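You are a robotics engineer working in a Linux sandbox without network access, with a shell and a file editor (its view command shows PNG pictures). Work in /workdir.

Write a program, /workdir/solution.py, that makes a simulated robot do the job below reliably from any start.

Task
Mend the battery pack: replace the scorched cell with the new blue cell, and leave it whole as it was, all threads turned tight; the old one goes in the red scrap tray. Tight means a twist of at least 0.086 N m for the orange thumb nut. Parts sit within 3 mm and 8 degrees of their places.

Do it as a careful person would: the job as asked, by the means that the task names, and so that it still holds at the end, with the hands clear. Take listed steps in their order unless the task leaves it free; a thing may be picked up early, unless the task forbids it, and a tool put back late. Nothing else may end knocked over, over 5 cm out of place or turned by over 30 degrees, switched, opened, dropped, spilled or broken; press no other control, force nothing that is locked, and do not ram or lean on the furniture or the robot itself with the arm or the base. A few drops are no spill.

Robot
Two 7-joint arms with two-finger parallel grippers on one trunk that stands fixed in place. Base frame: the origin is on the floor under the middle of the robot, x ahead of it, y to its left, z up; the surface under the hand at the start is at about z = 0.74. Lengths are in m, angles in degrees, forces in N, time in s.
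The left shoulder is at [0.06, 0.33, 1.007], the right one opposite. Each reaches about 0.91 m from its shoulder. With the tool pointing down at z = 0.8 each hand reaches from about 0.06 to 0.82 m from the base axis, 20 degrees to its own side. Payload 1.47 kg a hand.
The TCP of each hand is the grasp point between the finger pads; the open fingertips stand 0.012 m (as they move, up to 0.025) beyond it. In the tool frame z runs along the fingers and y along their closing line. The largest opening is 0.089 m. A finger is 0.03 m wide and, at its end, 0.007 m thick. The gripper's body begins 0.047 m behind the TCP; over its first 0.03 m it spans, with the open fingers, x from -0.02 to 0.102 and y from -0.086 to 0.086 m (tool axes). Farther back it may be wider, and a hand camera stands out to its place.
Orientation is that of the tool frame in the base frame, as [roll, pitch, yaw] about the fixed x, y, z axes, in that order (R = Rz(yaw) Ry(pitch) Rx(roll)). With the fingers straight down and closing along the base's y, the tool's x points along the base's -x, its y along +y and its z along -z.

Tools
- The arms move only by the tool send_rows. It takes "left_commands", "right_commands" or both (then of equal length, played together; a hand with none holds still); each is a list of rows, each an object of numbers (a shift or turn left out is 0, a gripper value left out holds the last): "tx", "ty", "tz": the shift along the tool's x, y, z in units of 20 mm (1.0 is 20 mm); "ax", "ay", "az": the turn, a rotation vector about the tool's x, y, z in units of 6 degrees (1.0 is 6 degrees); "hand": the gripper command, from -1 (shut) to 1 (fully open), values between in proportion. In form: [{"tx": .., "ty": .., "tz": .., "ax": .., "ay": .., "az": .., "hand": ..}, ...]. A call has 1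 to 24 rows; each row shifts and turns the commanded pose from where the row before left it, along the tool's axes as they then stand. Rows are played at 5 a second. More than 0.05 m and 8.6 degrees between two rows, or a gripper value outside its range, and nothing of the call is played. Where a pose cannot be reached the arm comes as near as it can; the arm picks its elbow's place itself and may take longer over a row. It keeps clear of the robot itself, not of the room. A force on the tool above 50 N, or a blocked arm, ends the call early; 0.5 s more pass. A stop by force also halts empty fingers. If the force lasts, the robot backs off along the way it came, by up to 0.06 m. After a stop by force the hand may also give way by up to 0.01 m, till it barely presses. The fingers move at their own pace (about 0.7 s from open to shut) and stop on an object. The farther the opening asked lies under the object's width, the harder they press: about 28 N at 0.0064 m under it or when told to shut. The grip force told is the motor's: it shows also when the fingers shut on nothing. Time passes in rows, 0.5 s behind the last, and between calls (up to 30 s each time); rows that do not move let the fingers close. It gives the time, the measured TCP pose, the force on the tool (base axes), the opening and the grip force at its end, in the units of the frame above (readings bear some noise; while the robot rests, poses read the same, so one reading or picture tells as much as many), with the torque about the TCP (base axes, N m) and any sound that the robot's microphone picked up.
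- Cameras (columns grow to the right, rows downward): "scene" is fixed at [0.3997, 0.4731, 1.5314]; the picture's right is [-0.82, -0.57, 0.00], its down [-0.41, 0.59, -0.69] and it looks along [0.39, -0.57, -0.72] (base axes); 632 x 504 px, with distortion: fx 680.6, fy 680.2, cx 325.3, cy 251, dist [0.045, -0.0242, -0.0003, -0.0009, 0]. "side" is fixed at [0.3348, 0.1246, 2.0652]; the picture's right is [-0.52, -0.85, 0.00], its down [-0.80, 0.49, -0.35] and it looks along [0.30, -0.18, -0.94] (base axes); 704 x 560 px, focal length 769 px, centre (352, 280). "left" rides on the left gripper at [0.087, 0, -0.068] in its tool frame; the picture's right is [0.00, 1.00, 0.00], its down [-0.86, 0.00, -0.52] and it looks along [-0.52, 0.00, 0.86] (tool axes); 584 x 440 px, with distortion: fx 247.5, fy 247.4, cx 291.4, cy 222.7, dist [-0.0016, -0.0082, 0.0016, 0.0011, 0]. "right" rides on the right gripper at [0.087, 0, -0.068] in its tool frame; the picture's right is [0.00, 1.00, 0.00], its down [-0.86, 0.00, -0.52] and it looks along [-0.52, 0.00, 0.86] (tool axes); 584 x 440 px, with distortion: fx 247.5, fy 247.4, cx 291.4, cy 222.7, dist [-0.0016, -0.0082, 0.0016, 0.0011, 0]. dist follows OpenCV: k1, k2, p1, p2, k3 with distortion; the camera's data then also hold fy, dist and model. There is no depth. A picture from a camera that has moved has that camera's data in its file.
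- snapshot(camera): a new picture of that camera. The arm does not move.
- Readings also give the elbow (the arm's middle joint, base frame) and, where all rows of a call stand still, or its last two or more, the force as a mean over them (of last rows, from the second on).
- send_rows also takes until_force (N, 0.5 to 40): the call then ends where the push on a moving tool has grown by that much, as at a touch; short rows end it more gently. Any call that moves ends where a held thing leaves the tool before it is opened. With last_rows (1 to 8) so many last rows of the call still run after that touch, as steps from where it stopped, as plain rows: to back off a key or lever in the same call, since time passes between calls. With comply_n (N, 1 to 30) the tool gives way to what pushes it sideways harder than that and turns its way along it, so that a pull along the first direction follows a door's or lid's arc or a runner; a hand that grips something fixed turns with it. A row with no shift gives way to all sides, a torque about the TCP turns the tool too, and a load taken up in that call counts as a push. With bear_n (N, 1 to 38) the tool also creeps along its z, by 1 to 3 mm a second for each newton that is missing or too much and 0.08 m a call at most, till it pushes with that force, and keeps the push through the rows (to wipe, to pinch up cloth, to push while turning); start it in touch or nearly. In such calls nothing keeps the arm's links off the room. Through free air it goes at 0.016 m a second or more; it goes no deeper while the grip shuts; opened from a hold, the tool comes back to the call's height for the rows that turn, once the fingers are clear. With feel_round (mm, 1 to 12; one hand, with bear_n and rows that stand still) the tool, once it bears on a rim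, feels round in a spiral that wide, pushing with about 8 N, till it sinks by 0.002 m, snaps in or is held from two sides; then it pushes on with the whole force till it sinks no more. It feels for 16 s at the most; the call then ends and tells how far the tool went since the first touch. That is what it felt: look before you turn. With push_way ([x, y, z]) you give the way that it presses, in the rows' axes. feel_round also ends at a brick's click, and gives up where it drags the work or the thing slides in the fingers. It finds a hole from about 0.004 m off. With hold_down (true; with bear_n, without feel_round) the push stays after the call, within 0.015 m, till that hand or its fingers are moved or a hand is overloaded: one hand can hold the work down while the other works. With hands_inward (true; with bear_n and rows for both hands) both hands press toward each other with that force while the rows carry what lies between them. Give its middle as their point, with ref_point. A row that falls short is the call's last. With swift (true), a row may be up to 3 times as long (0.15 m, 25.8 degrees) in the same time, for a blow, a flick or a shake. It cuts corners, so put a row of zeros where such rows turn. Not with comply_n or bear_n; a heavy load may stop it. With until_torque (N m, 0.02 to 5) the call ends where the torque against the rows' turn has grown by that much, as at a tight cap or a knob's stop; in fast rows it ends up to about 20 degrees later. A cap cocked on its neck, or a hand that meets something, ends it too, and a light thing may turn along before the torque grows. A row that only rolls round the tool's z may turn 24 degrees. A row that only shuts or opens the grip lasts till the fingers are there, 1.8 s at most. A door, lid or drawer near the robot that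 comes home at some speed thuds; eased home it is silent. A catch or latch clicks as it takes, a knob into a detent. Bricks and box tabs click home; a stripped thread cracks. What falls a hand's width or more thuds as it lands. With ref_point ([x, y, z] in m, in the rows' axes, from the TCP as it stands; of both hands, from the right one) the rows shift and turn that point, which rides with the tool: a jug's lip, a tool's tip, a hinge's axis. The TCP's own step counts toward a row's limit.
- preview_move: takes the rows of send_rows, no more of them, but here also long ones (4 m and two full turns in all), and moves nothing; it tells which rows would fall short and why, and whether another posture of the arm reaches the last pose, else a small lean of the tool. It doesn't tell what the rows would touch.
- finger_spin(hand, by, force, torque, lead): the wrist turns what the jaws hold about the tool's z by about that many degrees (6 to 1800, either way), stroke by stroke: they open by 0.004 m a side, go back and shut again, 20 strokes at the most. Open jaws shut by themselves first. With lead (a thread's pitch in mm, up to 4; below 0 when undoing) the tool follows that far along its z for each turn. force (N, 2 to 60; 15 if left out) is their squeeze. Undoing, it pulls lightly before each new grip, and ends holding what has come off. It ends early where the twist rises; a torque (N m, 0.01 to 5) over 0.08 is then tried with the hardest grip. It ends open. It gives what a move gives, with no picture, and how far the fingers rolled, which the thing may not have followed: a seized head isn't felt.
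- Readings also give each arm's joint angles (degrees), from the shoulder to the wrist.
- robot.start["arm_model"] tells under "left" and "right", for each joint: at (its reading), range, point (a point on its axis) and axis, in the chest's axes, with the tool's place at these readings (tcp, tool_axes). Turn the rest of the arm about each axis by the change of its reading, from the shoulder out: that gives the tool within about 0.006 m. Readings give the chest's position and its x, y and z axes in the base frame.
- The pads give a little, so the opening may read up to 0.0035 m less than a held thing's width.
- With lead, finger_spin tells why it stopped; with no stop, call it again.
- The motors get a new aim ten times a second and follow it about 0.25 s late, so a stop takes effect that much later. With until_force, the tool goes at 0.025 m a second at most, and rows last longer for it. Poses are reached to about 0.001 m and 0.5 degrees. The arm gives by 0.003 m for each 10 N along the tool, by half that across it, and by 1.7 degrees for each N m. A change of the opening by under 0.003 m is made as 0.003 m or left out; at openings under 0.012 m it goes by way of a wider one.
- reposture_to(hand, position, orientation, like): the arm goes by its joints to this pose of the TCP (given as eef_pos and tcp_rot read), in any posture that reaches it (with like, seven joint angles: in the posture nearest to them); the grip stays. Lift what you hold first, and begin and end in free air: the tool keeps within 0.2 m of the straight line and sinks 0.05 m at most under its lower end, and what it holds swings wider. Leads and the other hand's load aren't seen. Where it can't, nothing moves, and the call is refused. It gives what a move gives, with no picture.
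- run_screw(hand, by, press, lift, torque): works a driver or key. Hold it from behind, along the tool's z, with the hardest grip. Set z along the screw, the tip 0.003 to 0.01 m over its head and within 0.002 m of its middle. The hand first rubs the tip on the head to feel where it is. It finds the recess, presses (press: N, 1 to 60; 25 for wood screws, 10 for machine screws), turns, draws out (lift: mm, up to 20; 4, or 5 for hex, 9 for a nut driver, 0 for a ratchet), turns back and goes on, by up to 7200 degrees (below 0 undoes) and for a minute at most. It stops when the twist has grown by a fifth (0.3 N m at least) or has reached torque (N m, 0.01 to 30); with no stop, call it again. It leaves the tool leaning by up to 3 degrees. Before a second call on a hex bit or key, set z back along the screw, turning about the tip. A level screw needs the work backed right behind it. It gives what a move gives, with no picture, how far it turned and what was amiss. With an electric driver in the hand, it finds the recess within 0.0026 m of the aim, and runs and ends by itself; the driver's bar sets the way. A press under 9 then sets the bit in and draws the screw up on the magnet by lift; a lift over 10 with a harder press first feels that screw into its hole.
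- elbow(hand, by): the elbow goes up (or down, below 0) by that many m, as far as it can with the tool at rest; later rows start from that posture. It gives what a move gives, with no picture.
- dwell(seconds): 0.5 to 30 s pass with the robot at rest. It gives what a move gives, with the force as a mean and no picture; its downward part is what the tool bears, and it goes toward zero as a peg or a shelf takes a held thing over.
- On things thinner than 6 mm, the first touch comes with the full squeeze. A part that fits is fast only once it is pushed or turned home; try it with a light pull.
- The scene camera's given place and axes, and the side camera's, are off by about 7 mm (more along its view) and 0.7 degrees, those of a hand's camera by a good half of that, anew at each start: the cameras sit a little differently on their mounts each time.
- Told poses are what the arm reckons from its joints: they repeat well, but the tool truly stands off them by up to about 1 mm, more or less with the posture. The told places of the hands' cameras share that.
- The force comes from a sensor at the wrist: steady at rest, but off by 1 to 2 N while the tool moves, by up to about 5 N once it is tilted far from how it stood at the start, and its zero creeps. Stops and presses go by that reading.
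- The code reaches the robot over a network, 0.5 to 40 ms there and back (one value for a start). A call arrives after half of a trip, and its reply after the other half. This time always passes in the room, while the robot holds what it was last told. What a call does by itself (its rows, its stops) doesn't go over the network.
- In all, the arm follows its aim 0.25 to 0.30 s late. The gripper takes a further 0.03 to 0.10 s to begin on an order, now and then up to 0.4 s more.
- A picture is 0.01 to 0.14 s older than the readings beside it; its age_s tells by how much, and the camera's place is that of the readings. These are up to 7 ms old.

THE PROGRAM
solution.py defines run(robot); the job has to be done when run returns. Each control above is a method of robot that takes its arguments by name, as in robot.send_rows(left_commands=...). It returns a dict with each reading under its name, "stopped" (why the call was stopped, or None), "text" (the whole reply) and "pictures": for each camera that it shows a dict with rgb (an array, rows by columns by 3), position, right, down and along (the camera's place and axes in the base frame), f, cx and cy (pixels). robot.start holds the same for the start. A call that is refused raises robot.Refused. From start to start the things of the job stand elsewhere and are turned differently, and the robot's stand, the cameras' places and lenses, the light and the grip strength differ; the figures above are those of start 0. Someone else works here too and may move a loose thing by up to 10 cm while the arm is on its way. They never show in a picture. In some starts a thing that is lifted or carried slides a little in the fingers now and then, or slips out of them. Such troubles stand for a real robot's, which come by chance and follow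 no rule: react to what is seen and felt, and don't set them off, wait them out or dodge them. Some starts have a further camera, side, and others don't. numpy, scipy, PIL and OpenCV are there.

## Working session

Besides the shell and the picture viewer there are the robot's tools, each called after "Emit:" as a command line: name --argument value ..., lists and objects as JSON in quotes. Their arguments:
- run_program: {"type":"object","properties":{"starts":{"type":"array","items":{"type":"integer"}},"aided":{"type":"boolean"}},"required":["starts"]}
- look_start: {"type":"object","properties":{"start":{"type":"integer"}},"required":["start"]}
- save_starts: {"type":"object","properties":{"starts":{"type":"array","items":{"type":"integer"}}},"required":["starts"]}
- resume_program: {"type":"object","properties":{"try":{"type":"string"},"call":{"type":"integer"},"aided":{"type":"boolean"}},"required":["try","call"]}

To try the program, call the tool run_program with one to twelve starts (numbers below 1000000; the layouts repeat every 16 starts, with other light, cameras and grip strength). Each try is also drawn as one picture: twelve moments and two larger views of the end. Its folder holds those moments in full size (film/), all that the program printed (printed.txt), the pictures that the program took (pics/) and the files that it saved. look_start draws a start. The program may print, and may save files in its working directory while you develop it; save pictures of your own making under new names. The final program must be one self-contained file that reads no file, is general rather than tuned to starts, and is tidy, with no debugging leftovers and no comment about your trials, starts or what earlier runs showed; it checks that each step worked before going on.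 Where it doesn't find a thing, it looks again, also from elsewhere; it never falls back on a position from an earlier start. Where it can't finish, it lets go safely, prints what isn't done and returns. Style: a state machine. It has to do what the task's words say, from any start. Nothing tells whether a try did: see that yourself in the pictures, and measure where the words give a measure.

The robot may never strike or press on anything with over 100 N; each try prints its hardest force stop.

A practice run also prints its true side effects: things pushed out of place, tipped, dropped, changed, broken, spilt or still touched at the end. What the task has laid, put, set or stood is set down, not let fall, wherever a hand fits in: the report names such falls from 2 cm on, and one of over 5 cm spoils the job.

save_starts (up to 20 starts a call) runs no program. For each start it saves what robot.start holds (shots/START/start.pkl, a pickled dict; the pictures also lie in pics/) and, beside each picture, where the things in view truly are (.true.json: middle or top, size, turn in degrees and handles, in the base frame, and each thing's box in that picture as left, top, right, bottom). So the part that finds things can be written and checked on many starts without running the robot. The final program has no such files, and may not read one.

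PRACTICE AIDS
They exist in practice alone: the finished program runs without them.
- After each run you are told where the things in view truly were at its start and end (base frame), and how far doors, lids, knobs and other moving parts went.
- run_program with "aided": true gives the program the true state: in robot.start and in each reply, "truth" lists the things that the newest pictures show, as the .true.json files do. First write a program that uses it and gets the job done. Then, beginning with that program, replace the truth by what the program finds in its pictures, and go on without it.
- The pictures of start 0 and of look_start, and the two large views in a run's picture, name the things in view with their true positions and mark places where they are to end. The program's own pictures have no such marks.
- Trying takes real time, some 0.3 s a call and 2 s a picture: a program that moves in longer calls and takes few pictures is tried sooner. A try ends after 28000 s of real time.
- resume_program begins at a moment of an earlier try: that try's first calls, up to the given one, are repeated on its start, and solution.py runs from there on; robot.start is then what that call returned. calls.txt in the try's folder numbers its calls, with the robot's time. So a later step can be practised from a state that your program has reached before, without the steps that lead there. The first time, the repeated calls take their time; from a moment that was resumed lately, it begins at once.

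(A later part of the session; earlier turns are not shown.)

View /workdir/tmp/z.png

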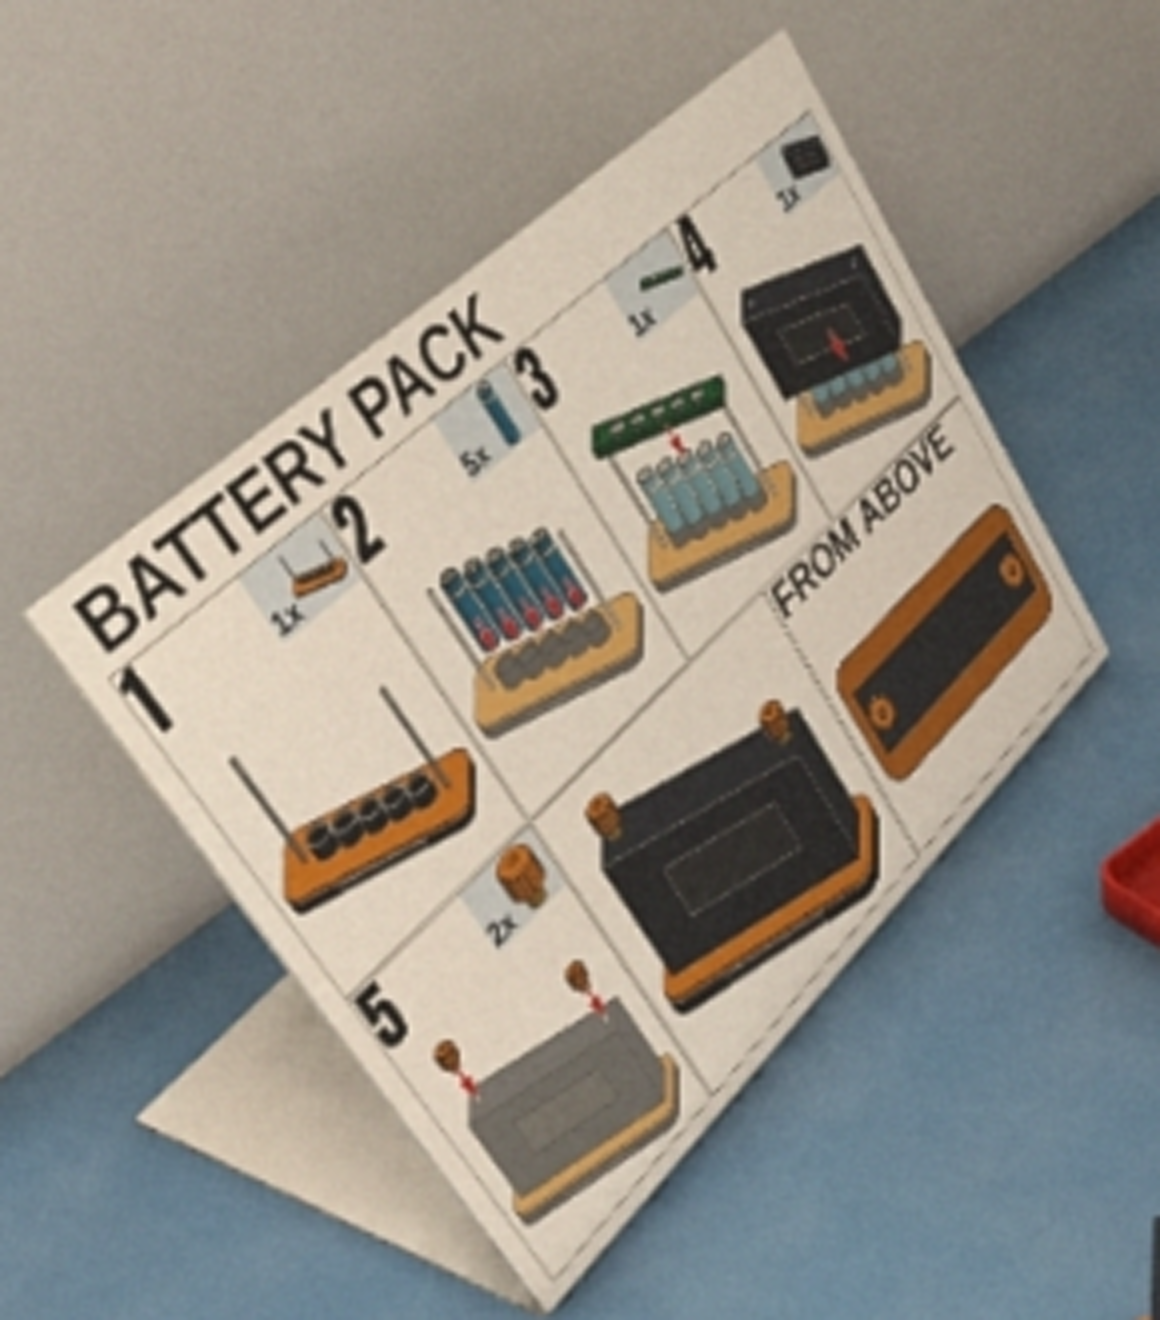

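View /workdir/tmp/sc0.png

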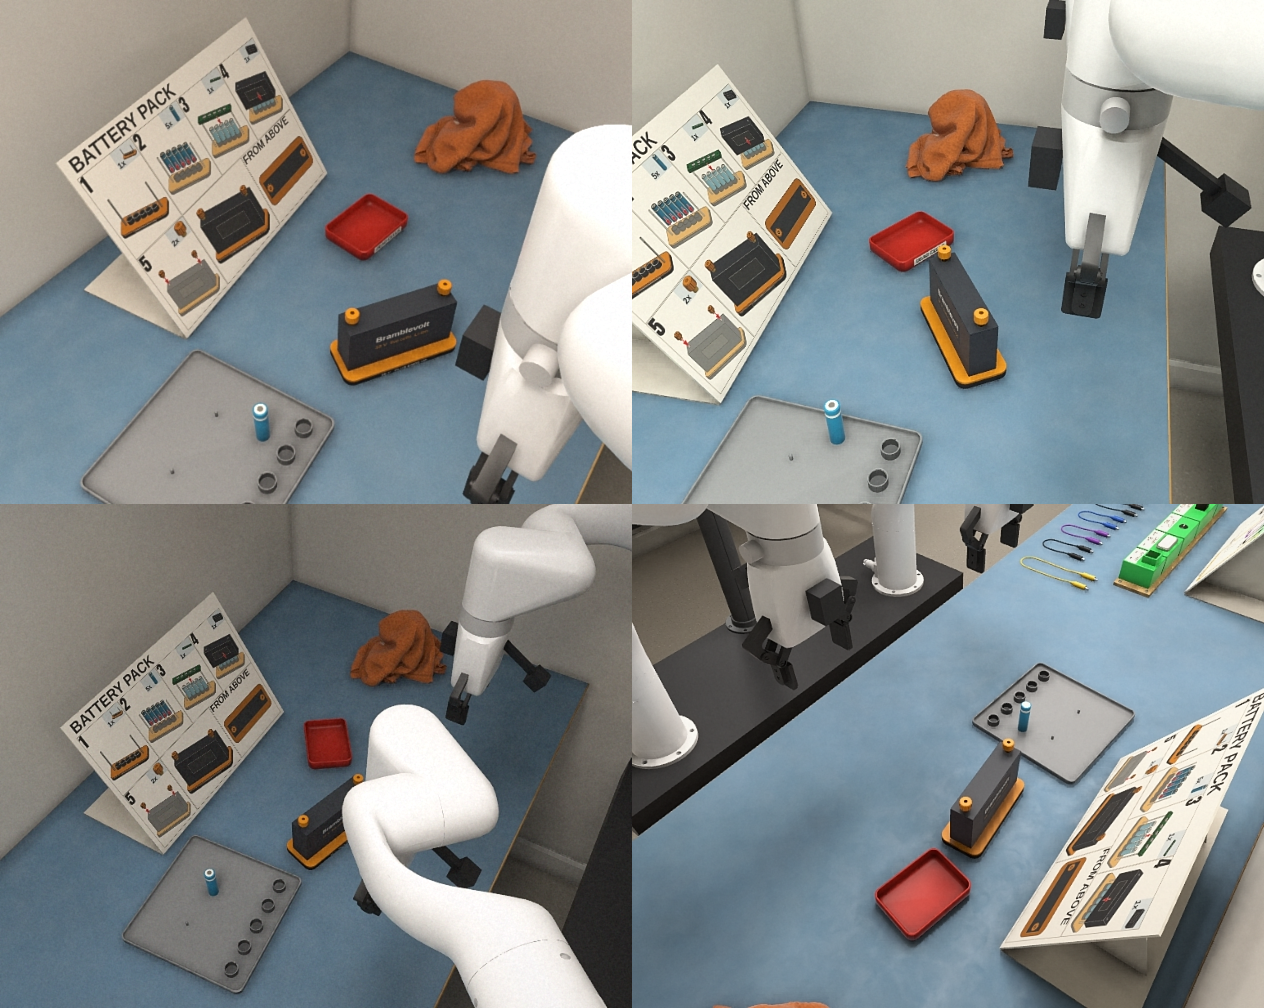

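View /workdir/tmp/sc1.png

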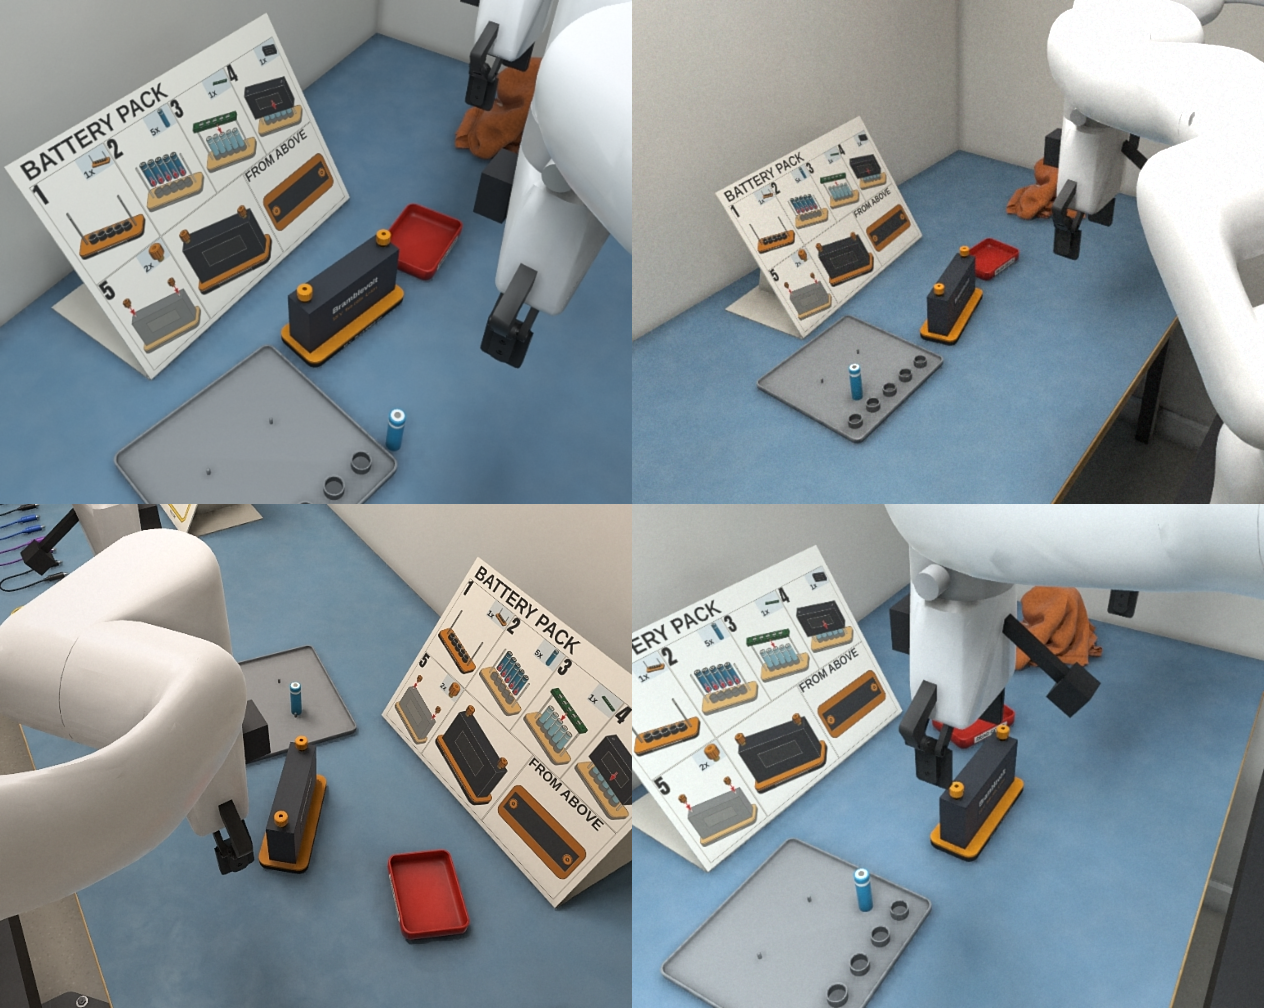

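View /workdir/tmp/sc2.png

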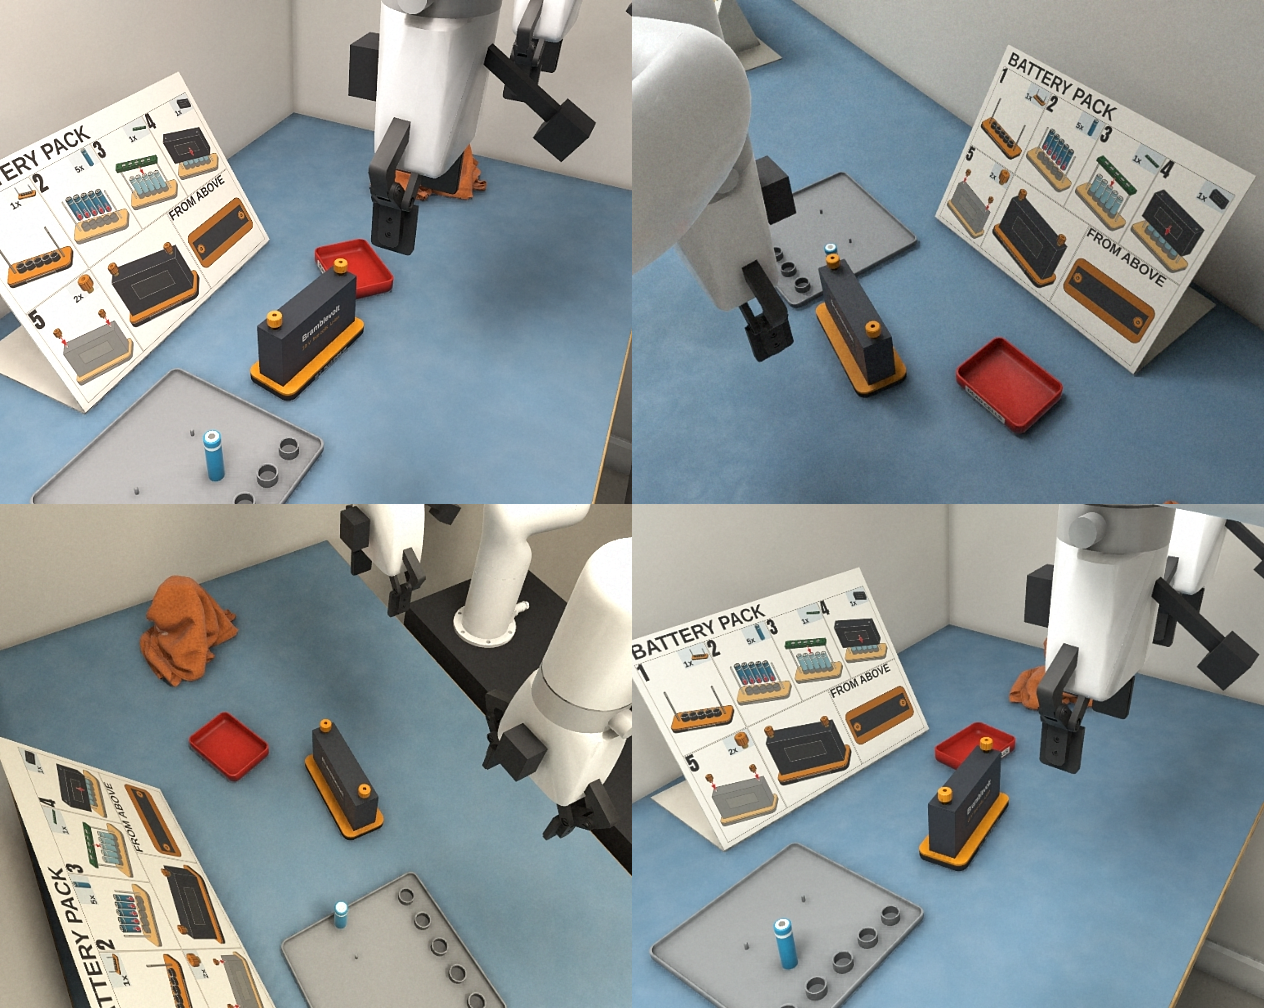

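View /workdir/tmp/sc3.png

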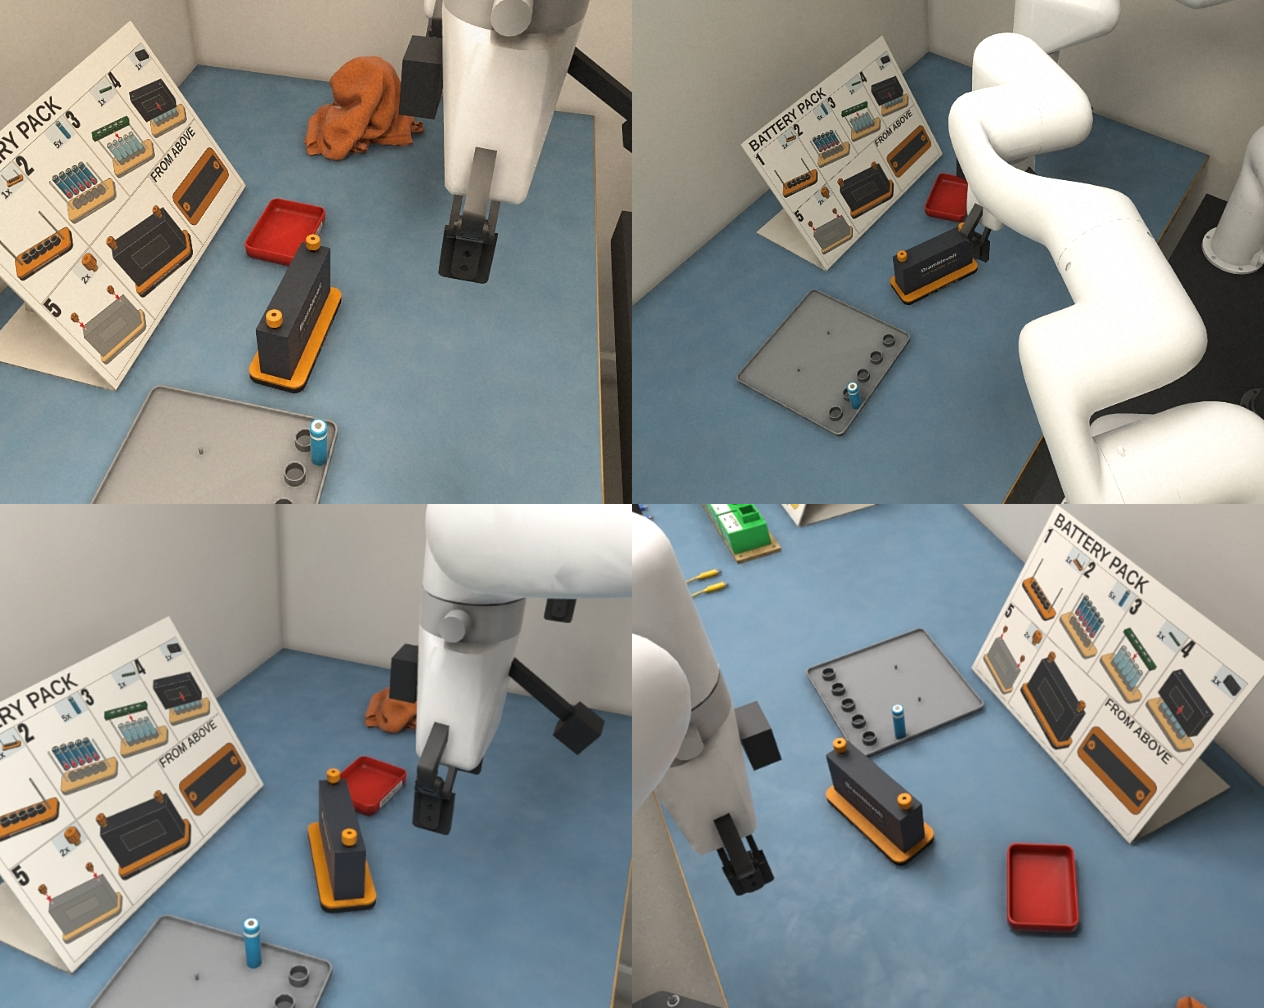

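```bash
cd /workdir; mkdir -p dev; cat > dev/lib0.py <<'E'
import numpy as np, cv2, pickle, time
from scipy.spatial.transform import Rotation as Rot
np.set_printoptions(precision=4, suppress=True, linewidth=160)

def down(yaw, tilt=0.0):
    """tool x at heading yaw (deg), fingers down; tilt about the tool y"""
    c, s = np.cos(np.radians(yaw)), np.sin(np.radians(yaw))
    R = np.array([[c, s, 0], [s, -c, 0], [0, 0, -1.0]])
    return R @ Rot.from_euler('y', tilt, degrees=True).as_matrix()

class Bot:
    def __init__(s, robot):
        s.r = robot; s.last = robot.start; s.n = 0; s.log = []
    def pose(s, h):
        return np.array(s.last[h + '_eef_pos']), Rot.from_euler('xyz', s.last[h + '_tcp_rot'], degrees=True).as_matrix()
    def call(s, name, **k):
        r = getattr(s.r, name)(**k)
        if 'left_eef_pos' in r: s.last = r
        return r
    def show(s, h, tag=''):
        L = s.last
        print(tag, 't', L['time'], h, L[h+'_eef_pos'], L[h+'_tcp_rot'], 'F', L[h+'_contact_force'], 'M', L[h+'_moment'], 'w', L[h+'_gripper_width'], L[h+'_grip_force'], 'q', L[h+'_joint angles'], 'stop', L['stopped'])
    def rows(s, p0, R0, p, R, step=0.03, turn=8.0):
        rv = Rot.from_matrix(R0.T @ R).as_rotvec(degrees=True)
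        n = max(1, int(np.ceil(np.linalg.norm(p - p0) / step)), int(np.ceil(np.linalg.norm(rv) / turn)))
        out = []; Rc = R0; dR = Rot.from_rotvec(rv / n, degrees=True).as_matrix()
        for i in range(n):
            t = Rc.T @ (p - p0) / n / 0.02; a = rv / n / 6
            out.append(dict(tx=float(t[0]), ty=float(t[1]), tz=float(t[2]), ax=float(a[0]), ay=float(a[1]), az=float(a[2])))
            Rc = Rc @ dR
        return out
    def move(s, h, p, R=None, step=0.03, hand=None, **k):
        p0, R0 = s.pose(h)
        if R is None: R = R0
        rows = s.rows(p0, R0, np.array(p, float), R, step)
        if hand is not None: rows[0]['hand'] = hand
        for i in range(0, len(rows), 24):
            r = s.call('send_rows', **{h + '_commands': rows[i:i+24]}, **k)
            if r['stopped']: break
        return r
    def grip(s, h, w):
        return s.call('send_rows', **{h + '_commands': [dict(hand=float(np.clip(w / 0.089 * 2 - 1, -1, 1)))]})
    def snap(s, cam, tag=''):
        r = s.call('snapshot', camera=cam)
        d = dict(r); d['tag'] = tag; d['state'] = {k: v for k, v in s.last.items() if k != 'pictures'}
        pickle.dump(d, open(f'snap{s.n:02d}_{tag}.pkl', 'wb')); s.n += 1
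        return r
E
cat > dev/e1.py <<'E'
def run(robot):
    b = Bot(robot)
    T = robot.start['truth']
    print(T)
    T = T['things'] if isinstance(T, dict) else T
    H = [t for t in T if t['name']=='cell holder'][0]
    c = np.array(H['centre']); yaw = H['yaw']
    h = 'right'
    r = b.move('left', [0.35, 0.35, 1.05]); b.show('left')
    print(r['text']); print(list(r), list(r['pictures']))
    r = b.move(h, [c[0], c[1], 0.98], down(180)); b.show(h)
    r = b.move(h, [c[0], c[1], 0.98], down(180)); b.show(h)
    r = b.snap(h, 'a'); print(r['text'], list(r))
    r = b.move(h, [c[0], c[1], 0.90], down(yaw+180)); b.show(h)
    r = b.move(h, [c[0], c[1], 0.90], down(yaw+180)); b.show(h)
    b.snap(h, 'b')
    b.grip(h, 0.03); b.show(h); b.snap(h, 'c')
    b.grip(h, 0.0); b.show(h); b.snap(h, 'd')
    b.snap('scene','e')
    u = np.array([np.cos(np.radians(yaw)), np.sin(np.radians(yaw)), 0])
    n = c + 0.067*u
    b.grip(h, 0.04)
    b.move(h, [n[0], n[1], 0.90], down(yaw+180)); b.show(h)
    b.move(h, [n[0], n[1], 0.852], down(yaw+180)); b.show(h)
    b.move(h, [n[0], n[1], 0.852], down(yaw+180)); b.show(h)
    b.snap(h,'f')
    r = b.call('finger_spin', hand=h, by=-1800, lead=-1.0); print(r['text']); b.show(h)
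    b.snap(h,'g')
    p,R = b.pose(h)
    b.move(h, p+[0,0,0.03]); b.show(h)
    r=b.snap(h,'h'); print(r['truth'])
    b.snap('scene','i')
E
cat dev/lib0.py dev/e1.py > solution.py
```

```text
(no output)
```

Emit:
run_program --starts '[7]' --aided true

```text
start 7: the program ran to its end; ended at 80 s after 22 calls; force stops 0; side effects: bp scrap was pushed out of place; picture: runs/002_start7/film.png
truly, at the start (base frame, m): cell holder middle [0.516, -0.059, 0.795], turned -91.0 degrees; blue cell middle [0.568, 0.15, 0.776], turned 28.0 degrees; pack cover middle [0.516, -0.059, 0.796], turned -91.0 degrees; orange thumb nut middle [0.517, 0.008, 0.846], turned -91.0 degrees; orange thumb nut middle [0.515, -0.126, 0.846], turned -91.0 degrees; red scrap tray top [0.62, -0.245, 0.744], turned -113.0 degrees; pack parts tray middle [0.609, 0.222, 0.748], turned -90.0 degrees; red scrap tray middle [0.62, -0.245, 0.752], turned -113.0 degrees
truly, at the end (base frame, m): cell holder middle [0.578, -0.147, 0.795], turned 165.0 degrees; blue cell middle [0.568, 0.15, 0.776], turned 28.0 degrees; pack cover middle [0.578, -0.146, 0.796], turned 165.0 degrees; orange thumb nut middle [0.643, -0.164, 0.846], turned 165.0 degrees; orange thumb nut middle [0.513, -0.129, 0.846], turned 165.0 degrees; red scrap tray top [0.686, -0.241, 0.744], turned -111.0 degrees; red scrap tray middle [0.686, -0.241, 0.752], turned -111.0 degrees; battery pack leaflet middle [0.86, -0.015, 0.873], turned -94.0 degrees; pack parts tray middle [0.609, 0.222, 0.748], turned -90.0 degrees; orange workshop t-shirt middle [0.609, -0.538, 0.776], its own corners (two of the hem, then the upper outer ends) [[0.614, -0.458, 0.742], [0.632, -0.534, 0.741], [0.511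, -0.555, 0.741], [0.682, -0.478, 0.743]], the middle of its top edge [0.557, -0.629, 0.742], 17% lying open
, -156.6]
left_elbow: [-0.0488, 0.4869, 1.235]
right_eef_pos: [0.511, -0.1278, 0.8567]
right_tcp_rot: [179.2, 0.3, 166.4]
right_contact_force: [-0.1, -0.3, -0.2]
right_mean force: [-0.13, -0.37, -0.09]
right_moment: [0.04, -0.01, -0.01]
right_gripper_width: 0.0888
right_grip_force: 0.1
right_joint angles: [38.5, 12.7, -15.0, 121.2, 5.1, 45.9, -146.1]
right_elbow: [0.158, -0.2699, 1.2819]
chest position: [-0.0001, 0.0, 1.0069]
chest axes: [[1.0, 0.0, 0.0], [0.0, 1.0, 0.0], [0.0, 0.0, 1.0]]
fingers rolled: -620.0
strokes: 5
 t 79.3 right [0.511, -0.1278, 0.8567] [179.2, 0.3, 166.4] F [-0.1, -0.3, -0.2] M [0.04, -0.01, -0.01] w 0.0888 0.1 q [38.5, 12.7, -15.0, 121.2, 5.1, 45.9, -146.1] stop None
 t 80.3 right [0.5104, -0.1279, 0.8868] [179.2, 0.3, 166.4] F [-0.6, -0.3, 0.0] M [0.05, -0.07, -0.01] w 0.0888 0.1 q [38.4, 9.7, -14.9, 119.6, 3.8, 50.4, -145.1] stop None
[{'name': 'cell holder', 'centre': [0.578, -0.147, 0.795], 'size': [0.172, 0.072, 0.111], 'yaw': 165.0, 'tilt': 0, 'foot_top_z': [0.74, 0.851]}, {'name': 'blue cell', 'centre': [0.568, 0.15, 0.776], 'size': [0.018, 0.018, 0.065], 'yaw': 28.0, 'tilt': 0, 'foot_top_z': [0.744, 0.809]}, {'name': 'pack cover', 'centre': [0.578, -0.146, 0.796], 'size': [0.156, 0.039, 0.08], 'yaw': 165.0, 'tilt': 0, 'foot_top_z': [0.756, 0.836]}, {'name': 'orange thumb nut', 'centre': [0.643, -0.164, 0.846], 'size': [0.018, 0.018, 0.02], 'yaw': 165.0, 'tilt': 0, 'foot_top_z': [0.836, 0.856]}, {'name': 'orange thumb nut', 'centre': [0.513, -0.129, 0.846], 'size': [0.018, 0.018, 0.02], 'yaw': 165.0, 'tilt': 0, 'foot_top_z': [0.836, 0.856]}, {'name': 'red scrap tray', 'top': [0.686, -0.241, 0.744], 'size': [0.114, 0.084], 'yaw': -111.0},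 {'name': 'red scrap tray', 'centre': [0.686, -0.241, 0.752], 'size': [0.12, 0.09, 0.024], 'yaw': -111.0, 'tilt': 0, 'foot_top_z': [0.74, 0.764]}, {'name': 'battery pack leaflet', 'centre': [0.86, -0.015, 0.873], 'size': [0.42, 0.193, 0.265], 'yaw': -94.0, 'tilt': 0, 'foot_top_z': [0.74, 1.005]}, {'name': 'pack parts tray', 'centre': [0.609, 0.222, 0.748], 'size': [0.23, 0.23, 0.016], 'yaw': -90.0, 'tilt': 0, 'foot_top_z': [0.74, 0.756]}, {'name': 'orange workshop t-shirt', 'centre': [0.609, -0.538, 0.776], 'corners': [[0.509, -0.511, 0.746], [0.545, -0.638, 0.749], [0.694, -0.577, 0.75], [0.677, -0.431, 0.744]], 'top_z': 0.868, 'own_corners': [[0.614, -0.458, 0.742], [0.632, -0.534, 0.741], [0.511, -0.555, 0.741], [0.682, -0.478, 0.743]], 'lies_open': 0.17, 'neck': [0.557, -0.629, 0.742]}]
```

View /workdir/runs/002_start7/film.png

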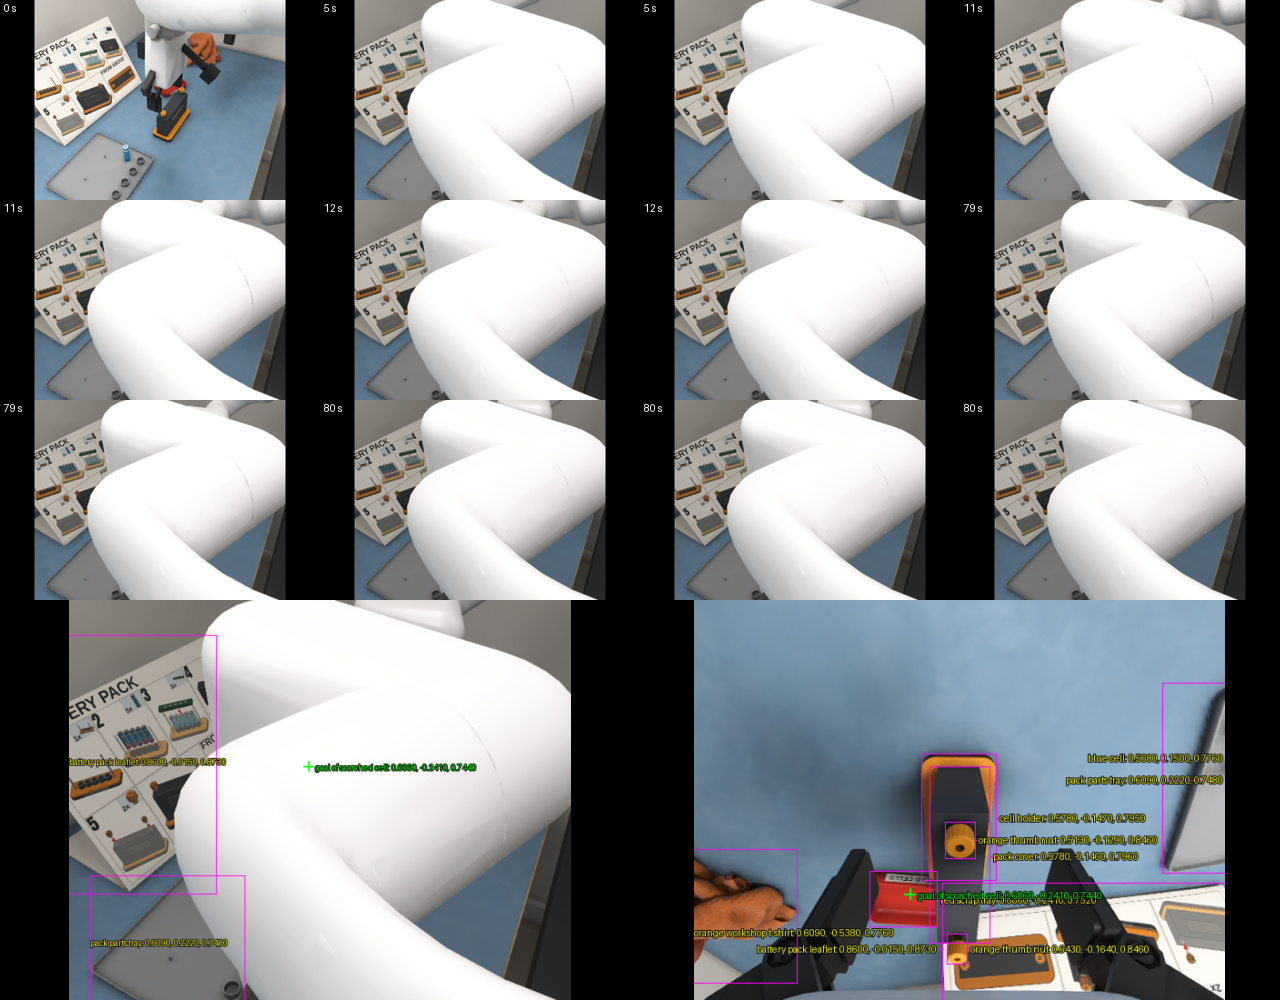

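```bash
cd /workdir/runs/002_start7; ls -R . | head -80; cut -c1-330 printed.txt | grep -v "^\[{" | head -120; cut -c1-200 calls.txt
```

```text
.:
calls.txt
film
film.png
pics
printed.txt
snap00_a.pkl
snap01_b.pkl
snap02_c.pkl
snap03_d.pkl
snap04_e.pkl
snap05_f.pkl
snap06_g.pkl
snap07_h.pkl
snap08_i.pkl
solution.py

./film:
00_0s.png
01_5s.png
02_5s.png
03_11s.png
04_11s.png
05_12s.png
06_12s.png
07_79s.png
08_79s.png
09_80s.png
10_80s.png
11_80s.png

./pics:
000_left.json
000_left.png
000_right.json
000_right.png
000_scene.json
000_scene.png
000_side.json
000_side.png
005_right.json
005_right.png
008_right.json
008_right.png
011_right.json
011_right.png
013_right.json
013_right.png
014_scene.json
014_scene.png
019_right.json
019_right.png
022_right.json
022_right.png
024_right.json
024_right.png
025_scene.json
025_scene.png
 t 2.4 left [0.3494, 0.3505, 1.0502] [180.0, 0.0, -179.9] F [0.0, 0.2, -0.1] M [-0.03, -0.01, 0.0] w 0.0888 0.0 q [46.7, -48.2, -33.6, 134.5, -24.4, 88.6, -156.6] stop None
time: 2.4
left_eef_pos: [0.3494, 0.3505, 1.0502]
left_tcp_rot: [180.0, 0.0, -179.9]
left_contact_force: [0.0, 0.2, -0.1]
left_moment: [-0.03, -0.01, 0.0]
left_gripper_width: 0.0888
left_grip_force: 0.0
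left_joint angles: [46.7, -48.2, -33.6, 134.5, -24.4, 88.6, -156.6]
left_elbow: [-0.0489, 0.4879, 1.2349]
right_eef_pos: [0.3975, -0.2371, 1.0447]
right_tcp_rot: [-180.0, 0.1, 180.0]
right_contact_force: [0.0, -0.2, -0.1]
right_moment: [0.03, 0.0, -0.01]
right_gripper_width: 0.0888
right_grip_force: 0.0
right_joint angles: [75.8, -39.6, -44.5, 126.9, -26.7, 84.2, -138.5]
right_elbow: [0.0569, -0.4919, 1.2568]
left joints allow a turn about the tool's z of: [80.0, -360.0]
chest position: [-0.0001, 0.0001, 1.0069]
chest axes: [[1.0, 0.0001, -0.0001], [-0.0001, 1.0, 0.0], [0.0001, 0.0, 1.0]]
['stopped', 'text', 'time', 'left_eef_pos', 'left_tcp_rot', 'left_contact_force', 'left_moment', 'left_gripper_width', 'left_grip_force', 'left_joint angles', 'left_elbow', 'right_eef_pos', 'right_tcp_rot', 'right_contact_force', 'right_moment', 'right_gripper_width', 'right_grip_force', 'right_joint angles', 'right_elbow', "lef
 t 4.7 right [0.5157, -0.0584, 0.9795] [-179.9, 0.0, -179.9] F [-0.1, 0.0, 0.1] M [0.01, -0.01, 0.0] w 0.0888 0.1 q [85.1, 21.5, -63.2, 100.4, 20.2, 70.7, -163.4] stop None
 t 5.4 right [0.5164, -0.0597, 0.9804] [-180.0, 0.1, 180.0] F [-0.1, -0.2, 0.0] M [0.03, 0.0, 0.0] w 0.0888 0.0 q [85.0, 21.4, -63.2, 100.4, 20.1, 70.7, -163.5] stop None
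taken ['stopped', 'text', 'taken', 'truth', 'pictures']
 t 8.4 right [0.5156, -0.0581, 0.9005] [-179.8, 0.1, 88.6] F [0.2, 0.0, -0.1] M [0.0, 0.02, 0.0] w 0.0888 0.1 q [91.5, 39.2, -74.0, 106.3, 41.0, 67.6, -85.3] stop None
 t 9.2 right [0.516, -0.0591, 0.8992] [179.7, -0.2, 89.2] F [-0.1, 0.1, 0.0] M [-0.03, -0.01, 0.0] w 0.0888 0.0 q [91.9, 38.9, -74.1, 107.0, 41.1, 66.6, -86.1] stop None
 t 10.5 right [0.516, -0.059, 0.8992] [179.7, -0.2, 89.2] F [0.0, 0.2, 0.0] M [-0.03, 0.0, 0.0] w 0.0296 0.0 q [91.9, 38.9, -74.1, 107.0, 41.1, 66.6, -86.1] stop None
 t 11.7 right [0.516, -0.059, 0.8992] [179.7, -0.2, 89.2] F [0.1, 0.1, 0.0] M [-0.03, 0.02, 0.0] w 0.0 23.2 q [91.9, 38.9, -74.1, 107.0, 41.1, 66.6, -86.1] stop None
 t 14.2 right [0.5144, -0.1266, 0.9003] [-179.9, 0.1, 89.3] F [0.1, -0.1, 0.0] M [0.01, 0.0, -0.01] w 0.04 0.0 q [93.0, 34.8, -79.3, 114.4, 38.4, 64.3, -92.4] stop None
 t 15.3 right [0.5147, -0.1259, 0.8515] [-179.8, 0.1, 88.9] F [-0.2, -0.1, 0.3] M [0.02, -0.03, 0.0] w 0.04 0.0 q [88.8, 38.1, -72.7, 116.8, 43.3, 59.0, -94.6] stop None
 t 16.1 right [0.5149, -0.126, 0.8527] [-179.8, 0.1, 88.8] F [-0.1, -0.1, 0.3] M [0.01, -0.02, -0.01] w 0.04 0.1 q [88.9, 37.9, -72.9, 116.8, 43.2, 59.0, -94.5] stop None
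time: 79.3
left_eef_pos: [0.3497, 0.3502, 1.0504]
left_tcp_rot: [180.0, 0.0, -179.9]
left_contact_force: [0.2, -0.2, 0.2]
left_mean force: [0.23, -0.21, 0.15]
left_moment: [0.02, 0.04, 0.0]
left_gripper_width: 0.0888
left_grip_force: 0.1
left_joint angles: [46.7, -48.1, -33.6, 134.4, -24.4, 88.6, -156.6]
left_elbow: [-0.0488, 0.4869, 1.235]
right_eef_pos: [0.511, -0.1278, 0.8567]
right_tcp_rot: [179.2, 0.3, 166.4]
right_contact_force: [-0.1, -0.3, -0.2]
right_mean force: [-0.13, -0.37, -0.09]
right_moment: [0.04, -0.01, -0.01]
right_gripper_width: 0.0888
right_grip_force: 0.1
right_joint angles: [38.5, 12.7, -15.0, 121.2, 5.1, 45.9, -146.1]
right_elbow: [0.158, -0.2699, 1.2819]
chest position: [-0.0001, 0.0, 1.0069]
chest axes: [[1.0, 0.0, 0.0], [0.0, 1.0, 0.0], [0.0, 0.0, 1.0]]
fingers rolled: -620.0
strokes: 5
 t 79.3 right [0.511, -0.1278, 0.8567] [179.2, 0.3, 166.4] F [-0.1, -0.3, -0.2] M [0.04, -0.01, -0.01] w 0.0888 0.1 q [38.5, 12.7, -15.0, 121.2, 5.1, 45.9, -146.1] stop None
 t 80.3 right [0.5104, -0.1279, 0.8868] [179.2, 0.3, 166.4] F [-0.6, -0.3, 0.0] M [0.05, -0.07, -0.01] w 0.0888 0.1 q [38.4, 9.7, -14.9, 119.6, 3.8, 50.4, -145.1] stop None
1 2.4 s send_rows
2 4.7 s send_rows
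3 5.4 s send_rows
4 5.4 s snapshot
5 8.4 s send_rows
6 9.2 s send_rows
7 9.2 s snapshot
8 10.5 s send_rows
9 10.5 s snapshot
10 11.7 s send_rows
11 11.7 s snapshot
12 11.7 s snapshot
13 12.9 s send_rows
14 14.2 s send_rows
15 15.3 s send_rows
16 16.1 s send_rows
17 16.1 s snapshot
18 79.3 s finger_spin
19 79.3 s snapshot
20 80.3 s send_rows
21 80.3 s snapshot
22 80.3 s snapshot
```

```bash
cd /workdir/runs/002_start7/pics; python3 -c "
import cv2,numpy as np
I=[cv2.imread(f'{n}_right.png') for n in ['005','008','011','013','019','022']]
cv2.imwrite('/workdir/tmp/m.png',np.vstack([np.hstack(I[0:2]),np.hstack(I[2:4]),np.hstack(I[4:6])]))
"
```

```text
(no output)
```

View /workdir/tmp/m.png

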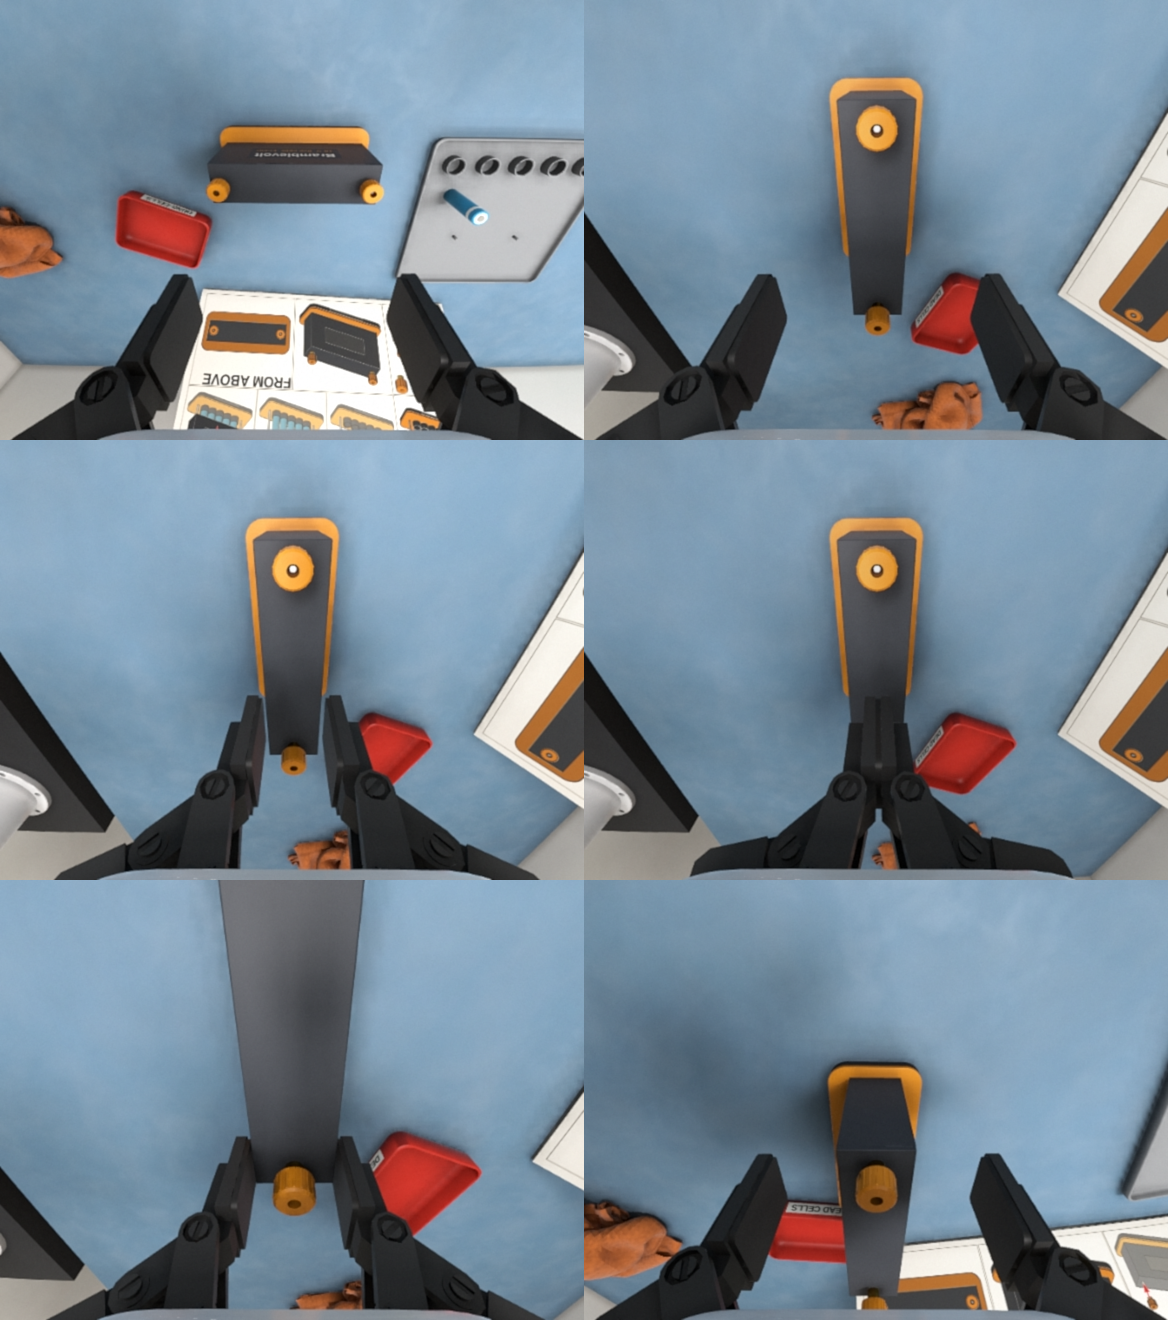

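```bash
cd /workdir; cat >> dev/lib0.py <<'E'
def tr(r, names=('holder','nut','cover','cell','board','bar','plate')):
    for t in r['truth']:
        if any(n in t['name'] for n in names) and 'leaflet' not in t['name']: print('    ', t['name'], t.get('centre'), t.get('size'), t.get('yaw'), t.get('tilt'), {k:v for k,v in t.items() if k not in ('name','centre','size','yaw','tilt','foot_top_z')})
def txt(r):
    for l in r['text'].split('\n'):
        if not l.startswith(('left_','right_','chest','time')): print('   >', l)
E
cat > dev/e1.py <<'E'
def run(robot):
    b = Bot(robot)
    T = robot.start['truth']
    H = [t for t in T if t['name']=='cell holder'][0]
    c = np.array(H['centre']); yaw = H['yaw']
    h = 'right'
    u = np.array([np.cos(np.radians(yaw)), np.sin(np.radians(yaw)), 0])
    n = c + 0.067*u
    b.move(h, [n[0], n[1], 0.92], down(180), hand=-0.25); b.show(h)
    b.move(h, [n[0], n[1], 0.864], down(180), step=0.01); b.show(h)
    b.move(h, [n[0], n[1], 0.864], down(180)); b.show(h)
    b.snap(h,'f')
    r = b.call('finger_spin', hand=h, by=-360, lead=-1.0); txt(r); b.show(h)
    tr(b.snap(h,'g'))
    r = b.call('finger_spin', hand=h, by=-1800, lead=-1.0); txt(r); b.show(h)
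    tr(b.snap(h,'g'))
    p,R = b.pose(h)
    b.move(h, p+[0,0,0.03]); b.show(h)
    tr(b.snap(h,'h'))
    b.snap('scene','i')
E
cat dev/lib0.py dev/e1.py > solution.py
```

```text
(no output)
```

Emit:
run_program --starts '[1]' --aided true

```text
start 1: the program ran to its end; ended at 111 s after 11 calls; force stops 0; side effects: none; picture: runs/003_start1/film.png
truly, at the start (base frame, m): cell holder middle [0.535, -0.096, 0.795], turned -56.0 degrees; blue cell middle [0.641, 0.099, 0.776], turned -23.0 degrees; pack cover middle [0.535, -0.096, 0.796], turned -56.0 degrees; orange thumb nut middle [0.497, -0.041, 0.846], turned -56.0 degrees; orange thumb nut middle [0.572, -0.151, 0.846], turned -56.0 degrees; red scrap tray top [0.662, -0.282, 0.744], turned -122.0 degrees; red scrap tray middle [0.662, -0.282, 0.752], turned -122.0 degrees; pack parts tray middle [0.657, 0.184, 0.748], turned -91.0 degrees
truly, at the end (base frame, m): cell holder middle [0.539, -0.1, 0.795], turned -55.0 degrees; blue cell middle [0.641, 0.099, 0.776], turned -23.0 degrees; pack cover middle [0.539, -0.1, 0.796], turned -55.0 degrees; orange thumb nut middle [0.5, -0.046, 0.846], turned -55.0 degrees; orange thumb nut middle [0.578, -0.155, 0.849], turned 154.0 degrees; red scrap tray top [0.662, -0.282, 0.744], turned -122.0 degrees; red scrap tray middle [0.662, -0.282, 0.752], turned -122.0 degrees; battery pack leaflet middle [0.911, -0.119, 0.873], turned -87.0 degrees; pack parts tray middle [0.657, 0.184, 0.748], turned -91.0 degrees
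 t 2.2 right [0.5718, -0.1517, 0.92] [179.9, -0.1, 179.7] F [0.2, 0.0, 0.1] M [-0.01, 0.0, 0.0] w 0.0339 0.1 q [139.8, -40.8, -104.6, 101.8, -41.7, 71.6, -133.1] stop None
 t 4.0 right [0.5721, -0.152, 0.8636] [-180.0, -0.1, -179.8] F [0.1, 0.2, 0.2] M [-0.01, 0.0, 0.01] w 0.0339 0.1 q [141.7, -45.0, -109.0, 105.3, -46.9, 66.0, -130.8] stop None
 t 4.7 right [0.5732, -0.1518, 0.8639] [-180.0, -0.1, -179.8] F [0.0, 0.0, 0.1] M [0.01, -0.02, 0.0] w 0.0339 0.1 q [141.9, -45.1, -109.1, 105.0, -47.0, 66.0, -130.8] stop None
   > fingers rolled: -360.0
   > strokes: 3
 t 36.8 right [0.5753, -0.1539, 0.8643] [-180.0, 0.5, -180.0] F [0.0, 0.2, 0.0] M [-0.02, -0.01, -0.01] w 0.0259 0.2 q [137.9, -58.0, -98.1, 103.8, -60.3, 75.7, -124.3] stop None
     cell holder [0.536, -0.098, 0.795] [0.172, 0.072, 0.111] -55.0 0 {}
     blue cell [0.641, 0.099, 0.776] [0.018, 0.018, 0.065] -23.0 0 {}
     pack cover [0.536, -0.098, 0.796] [0.156, 0.039, 0.08] -55.0 0 {}
     orange thumb nut [0.498, -0.043, 0.846] [0.018, 0.018, 0.02] -55.0 0 {}
     orange thumb nut [0.575, -0.153, 0.847] [0.018, 0.018, 0.02] -56.0 0 {}
   > fingers rolled: -930.0
   > strokes: 6
 t 110.2 right [0.5785, -0.1563, 0.8661] [179.4, 0.1, -150.3] F [0.0, 0.1, 0.1] M [0.0, 0.0, -0.01] w 0.0259 0.0 q [137.3, -65.1, -93.1, 102.1, -65.6, 81.8, -152.7] stop None
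     cell holder [0.539, -0.1, 0.795] [0.172, 0.072, 0.111] -55.0 0 {}
     blue cell [0.641, 0.099, 0.776] [0.018, 0.018, 0.065] -23.0 0 {}
     pack cover [0.539, -0.1, 0.796] [0.156, 0.039, 0.08] -55.0 0 {}
     orange thumb nut [0.5, -0.046, 0.846] [0.018, 0.018, 0.02] -55.0 0 {}
     orange thumb nut [0.578, -0.155, 0.849] [0.018, 0.018, 0.02] 154.0 0 {}
 t 111.2 right [0.5779, -0.1563, 0.8959] [179.5, 0.2, -150.2] F [0.2, -0.2, 0.0] M [0.03, 0.01, 0.0] w 0.0259 0.1 q [137.1, -63.1, -90.6, 100.5, -63.1, 84.3, -153.6] stop None
     cell holder [0.539, -0.1, 0.795] [0.172, 0.072, 0.111] -55.0 0 {}
     blue cell [0.641, 0.099, 0.776] [0.018, 0.018, 0.065] -23.0 0 {}
     pack cover [0.539, -0.1, 0.796] [0.156, 0.039, 0.08] -55.0 0 {}
     orange thumb nut [0.5, -0.046, 0.846] [0.018, 0.018, 0.02] -55.0 0 {}
     orange thumb nut [0.578, -0.155, 0.849] [0.018, 0.018, 0.02] 154.0 0 {}
```

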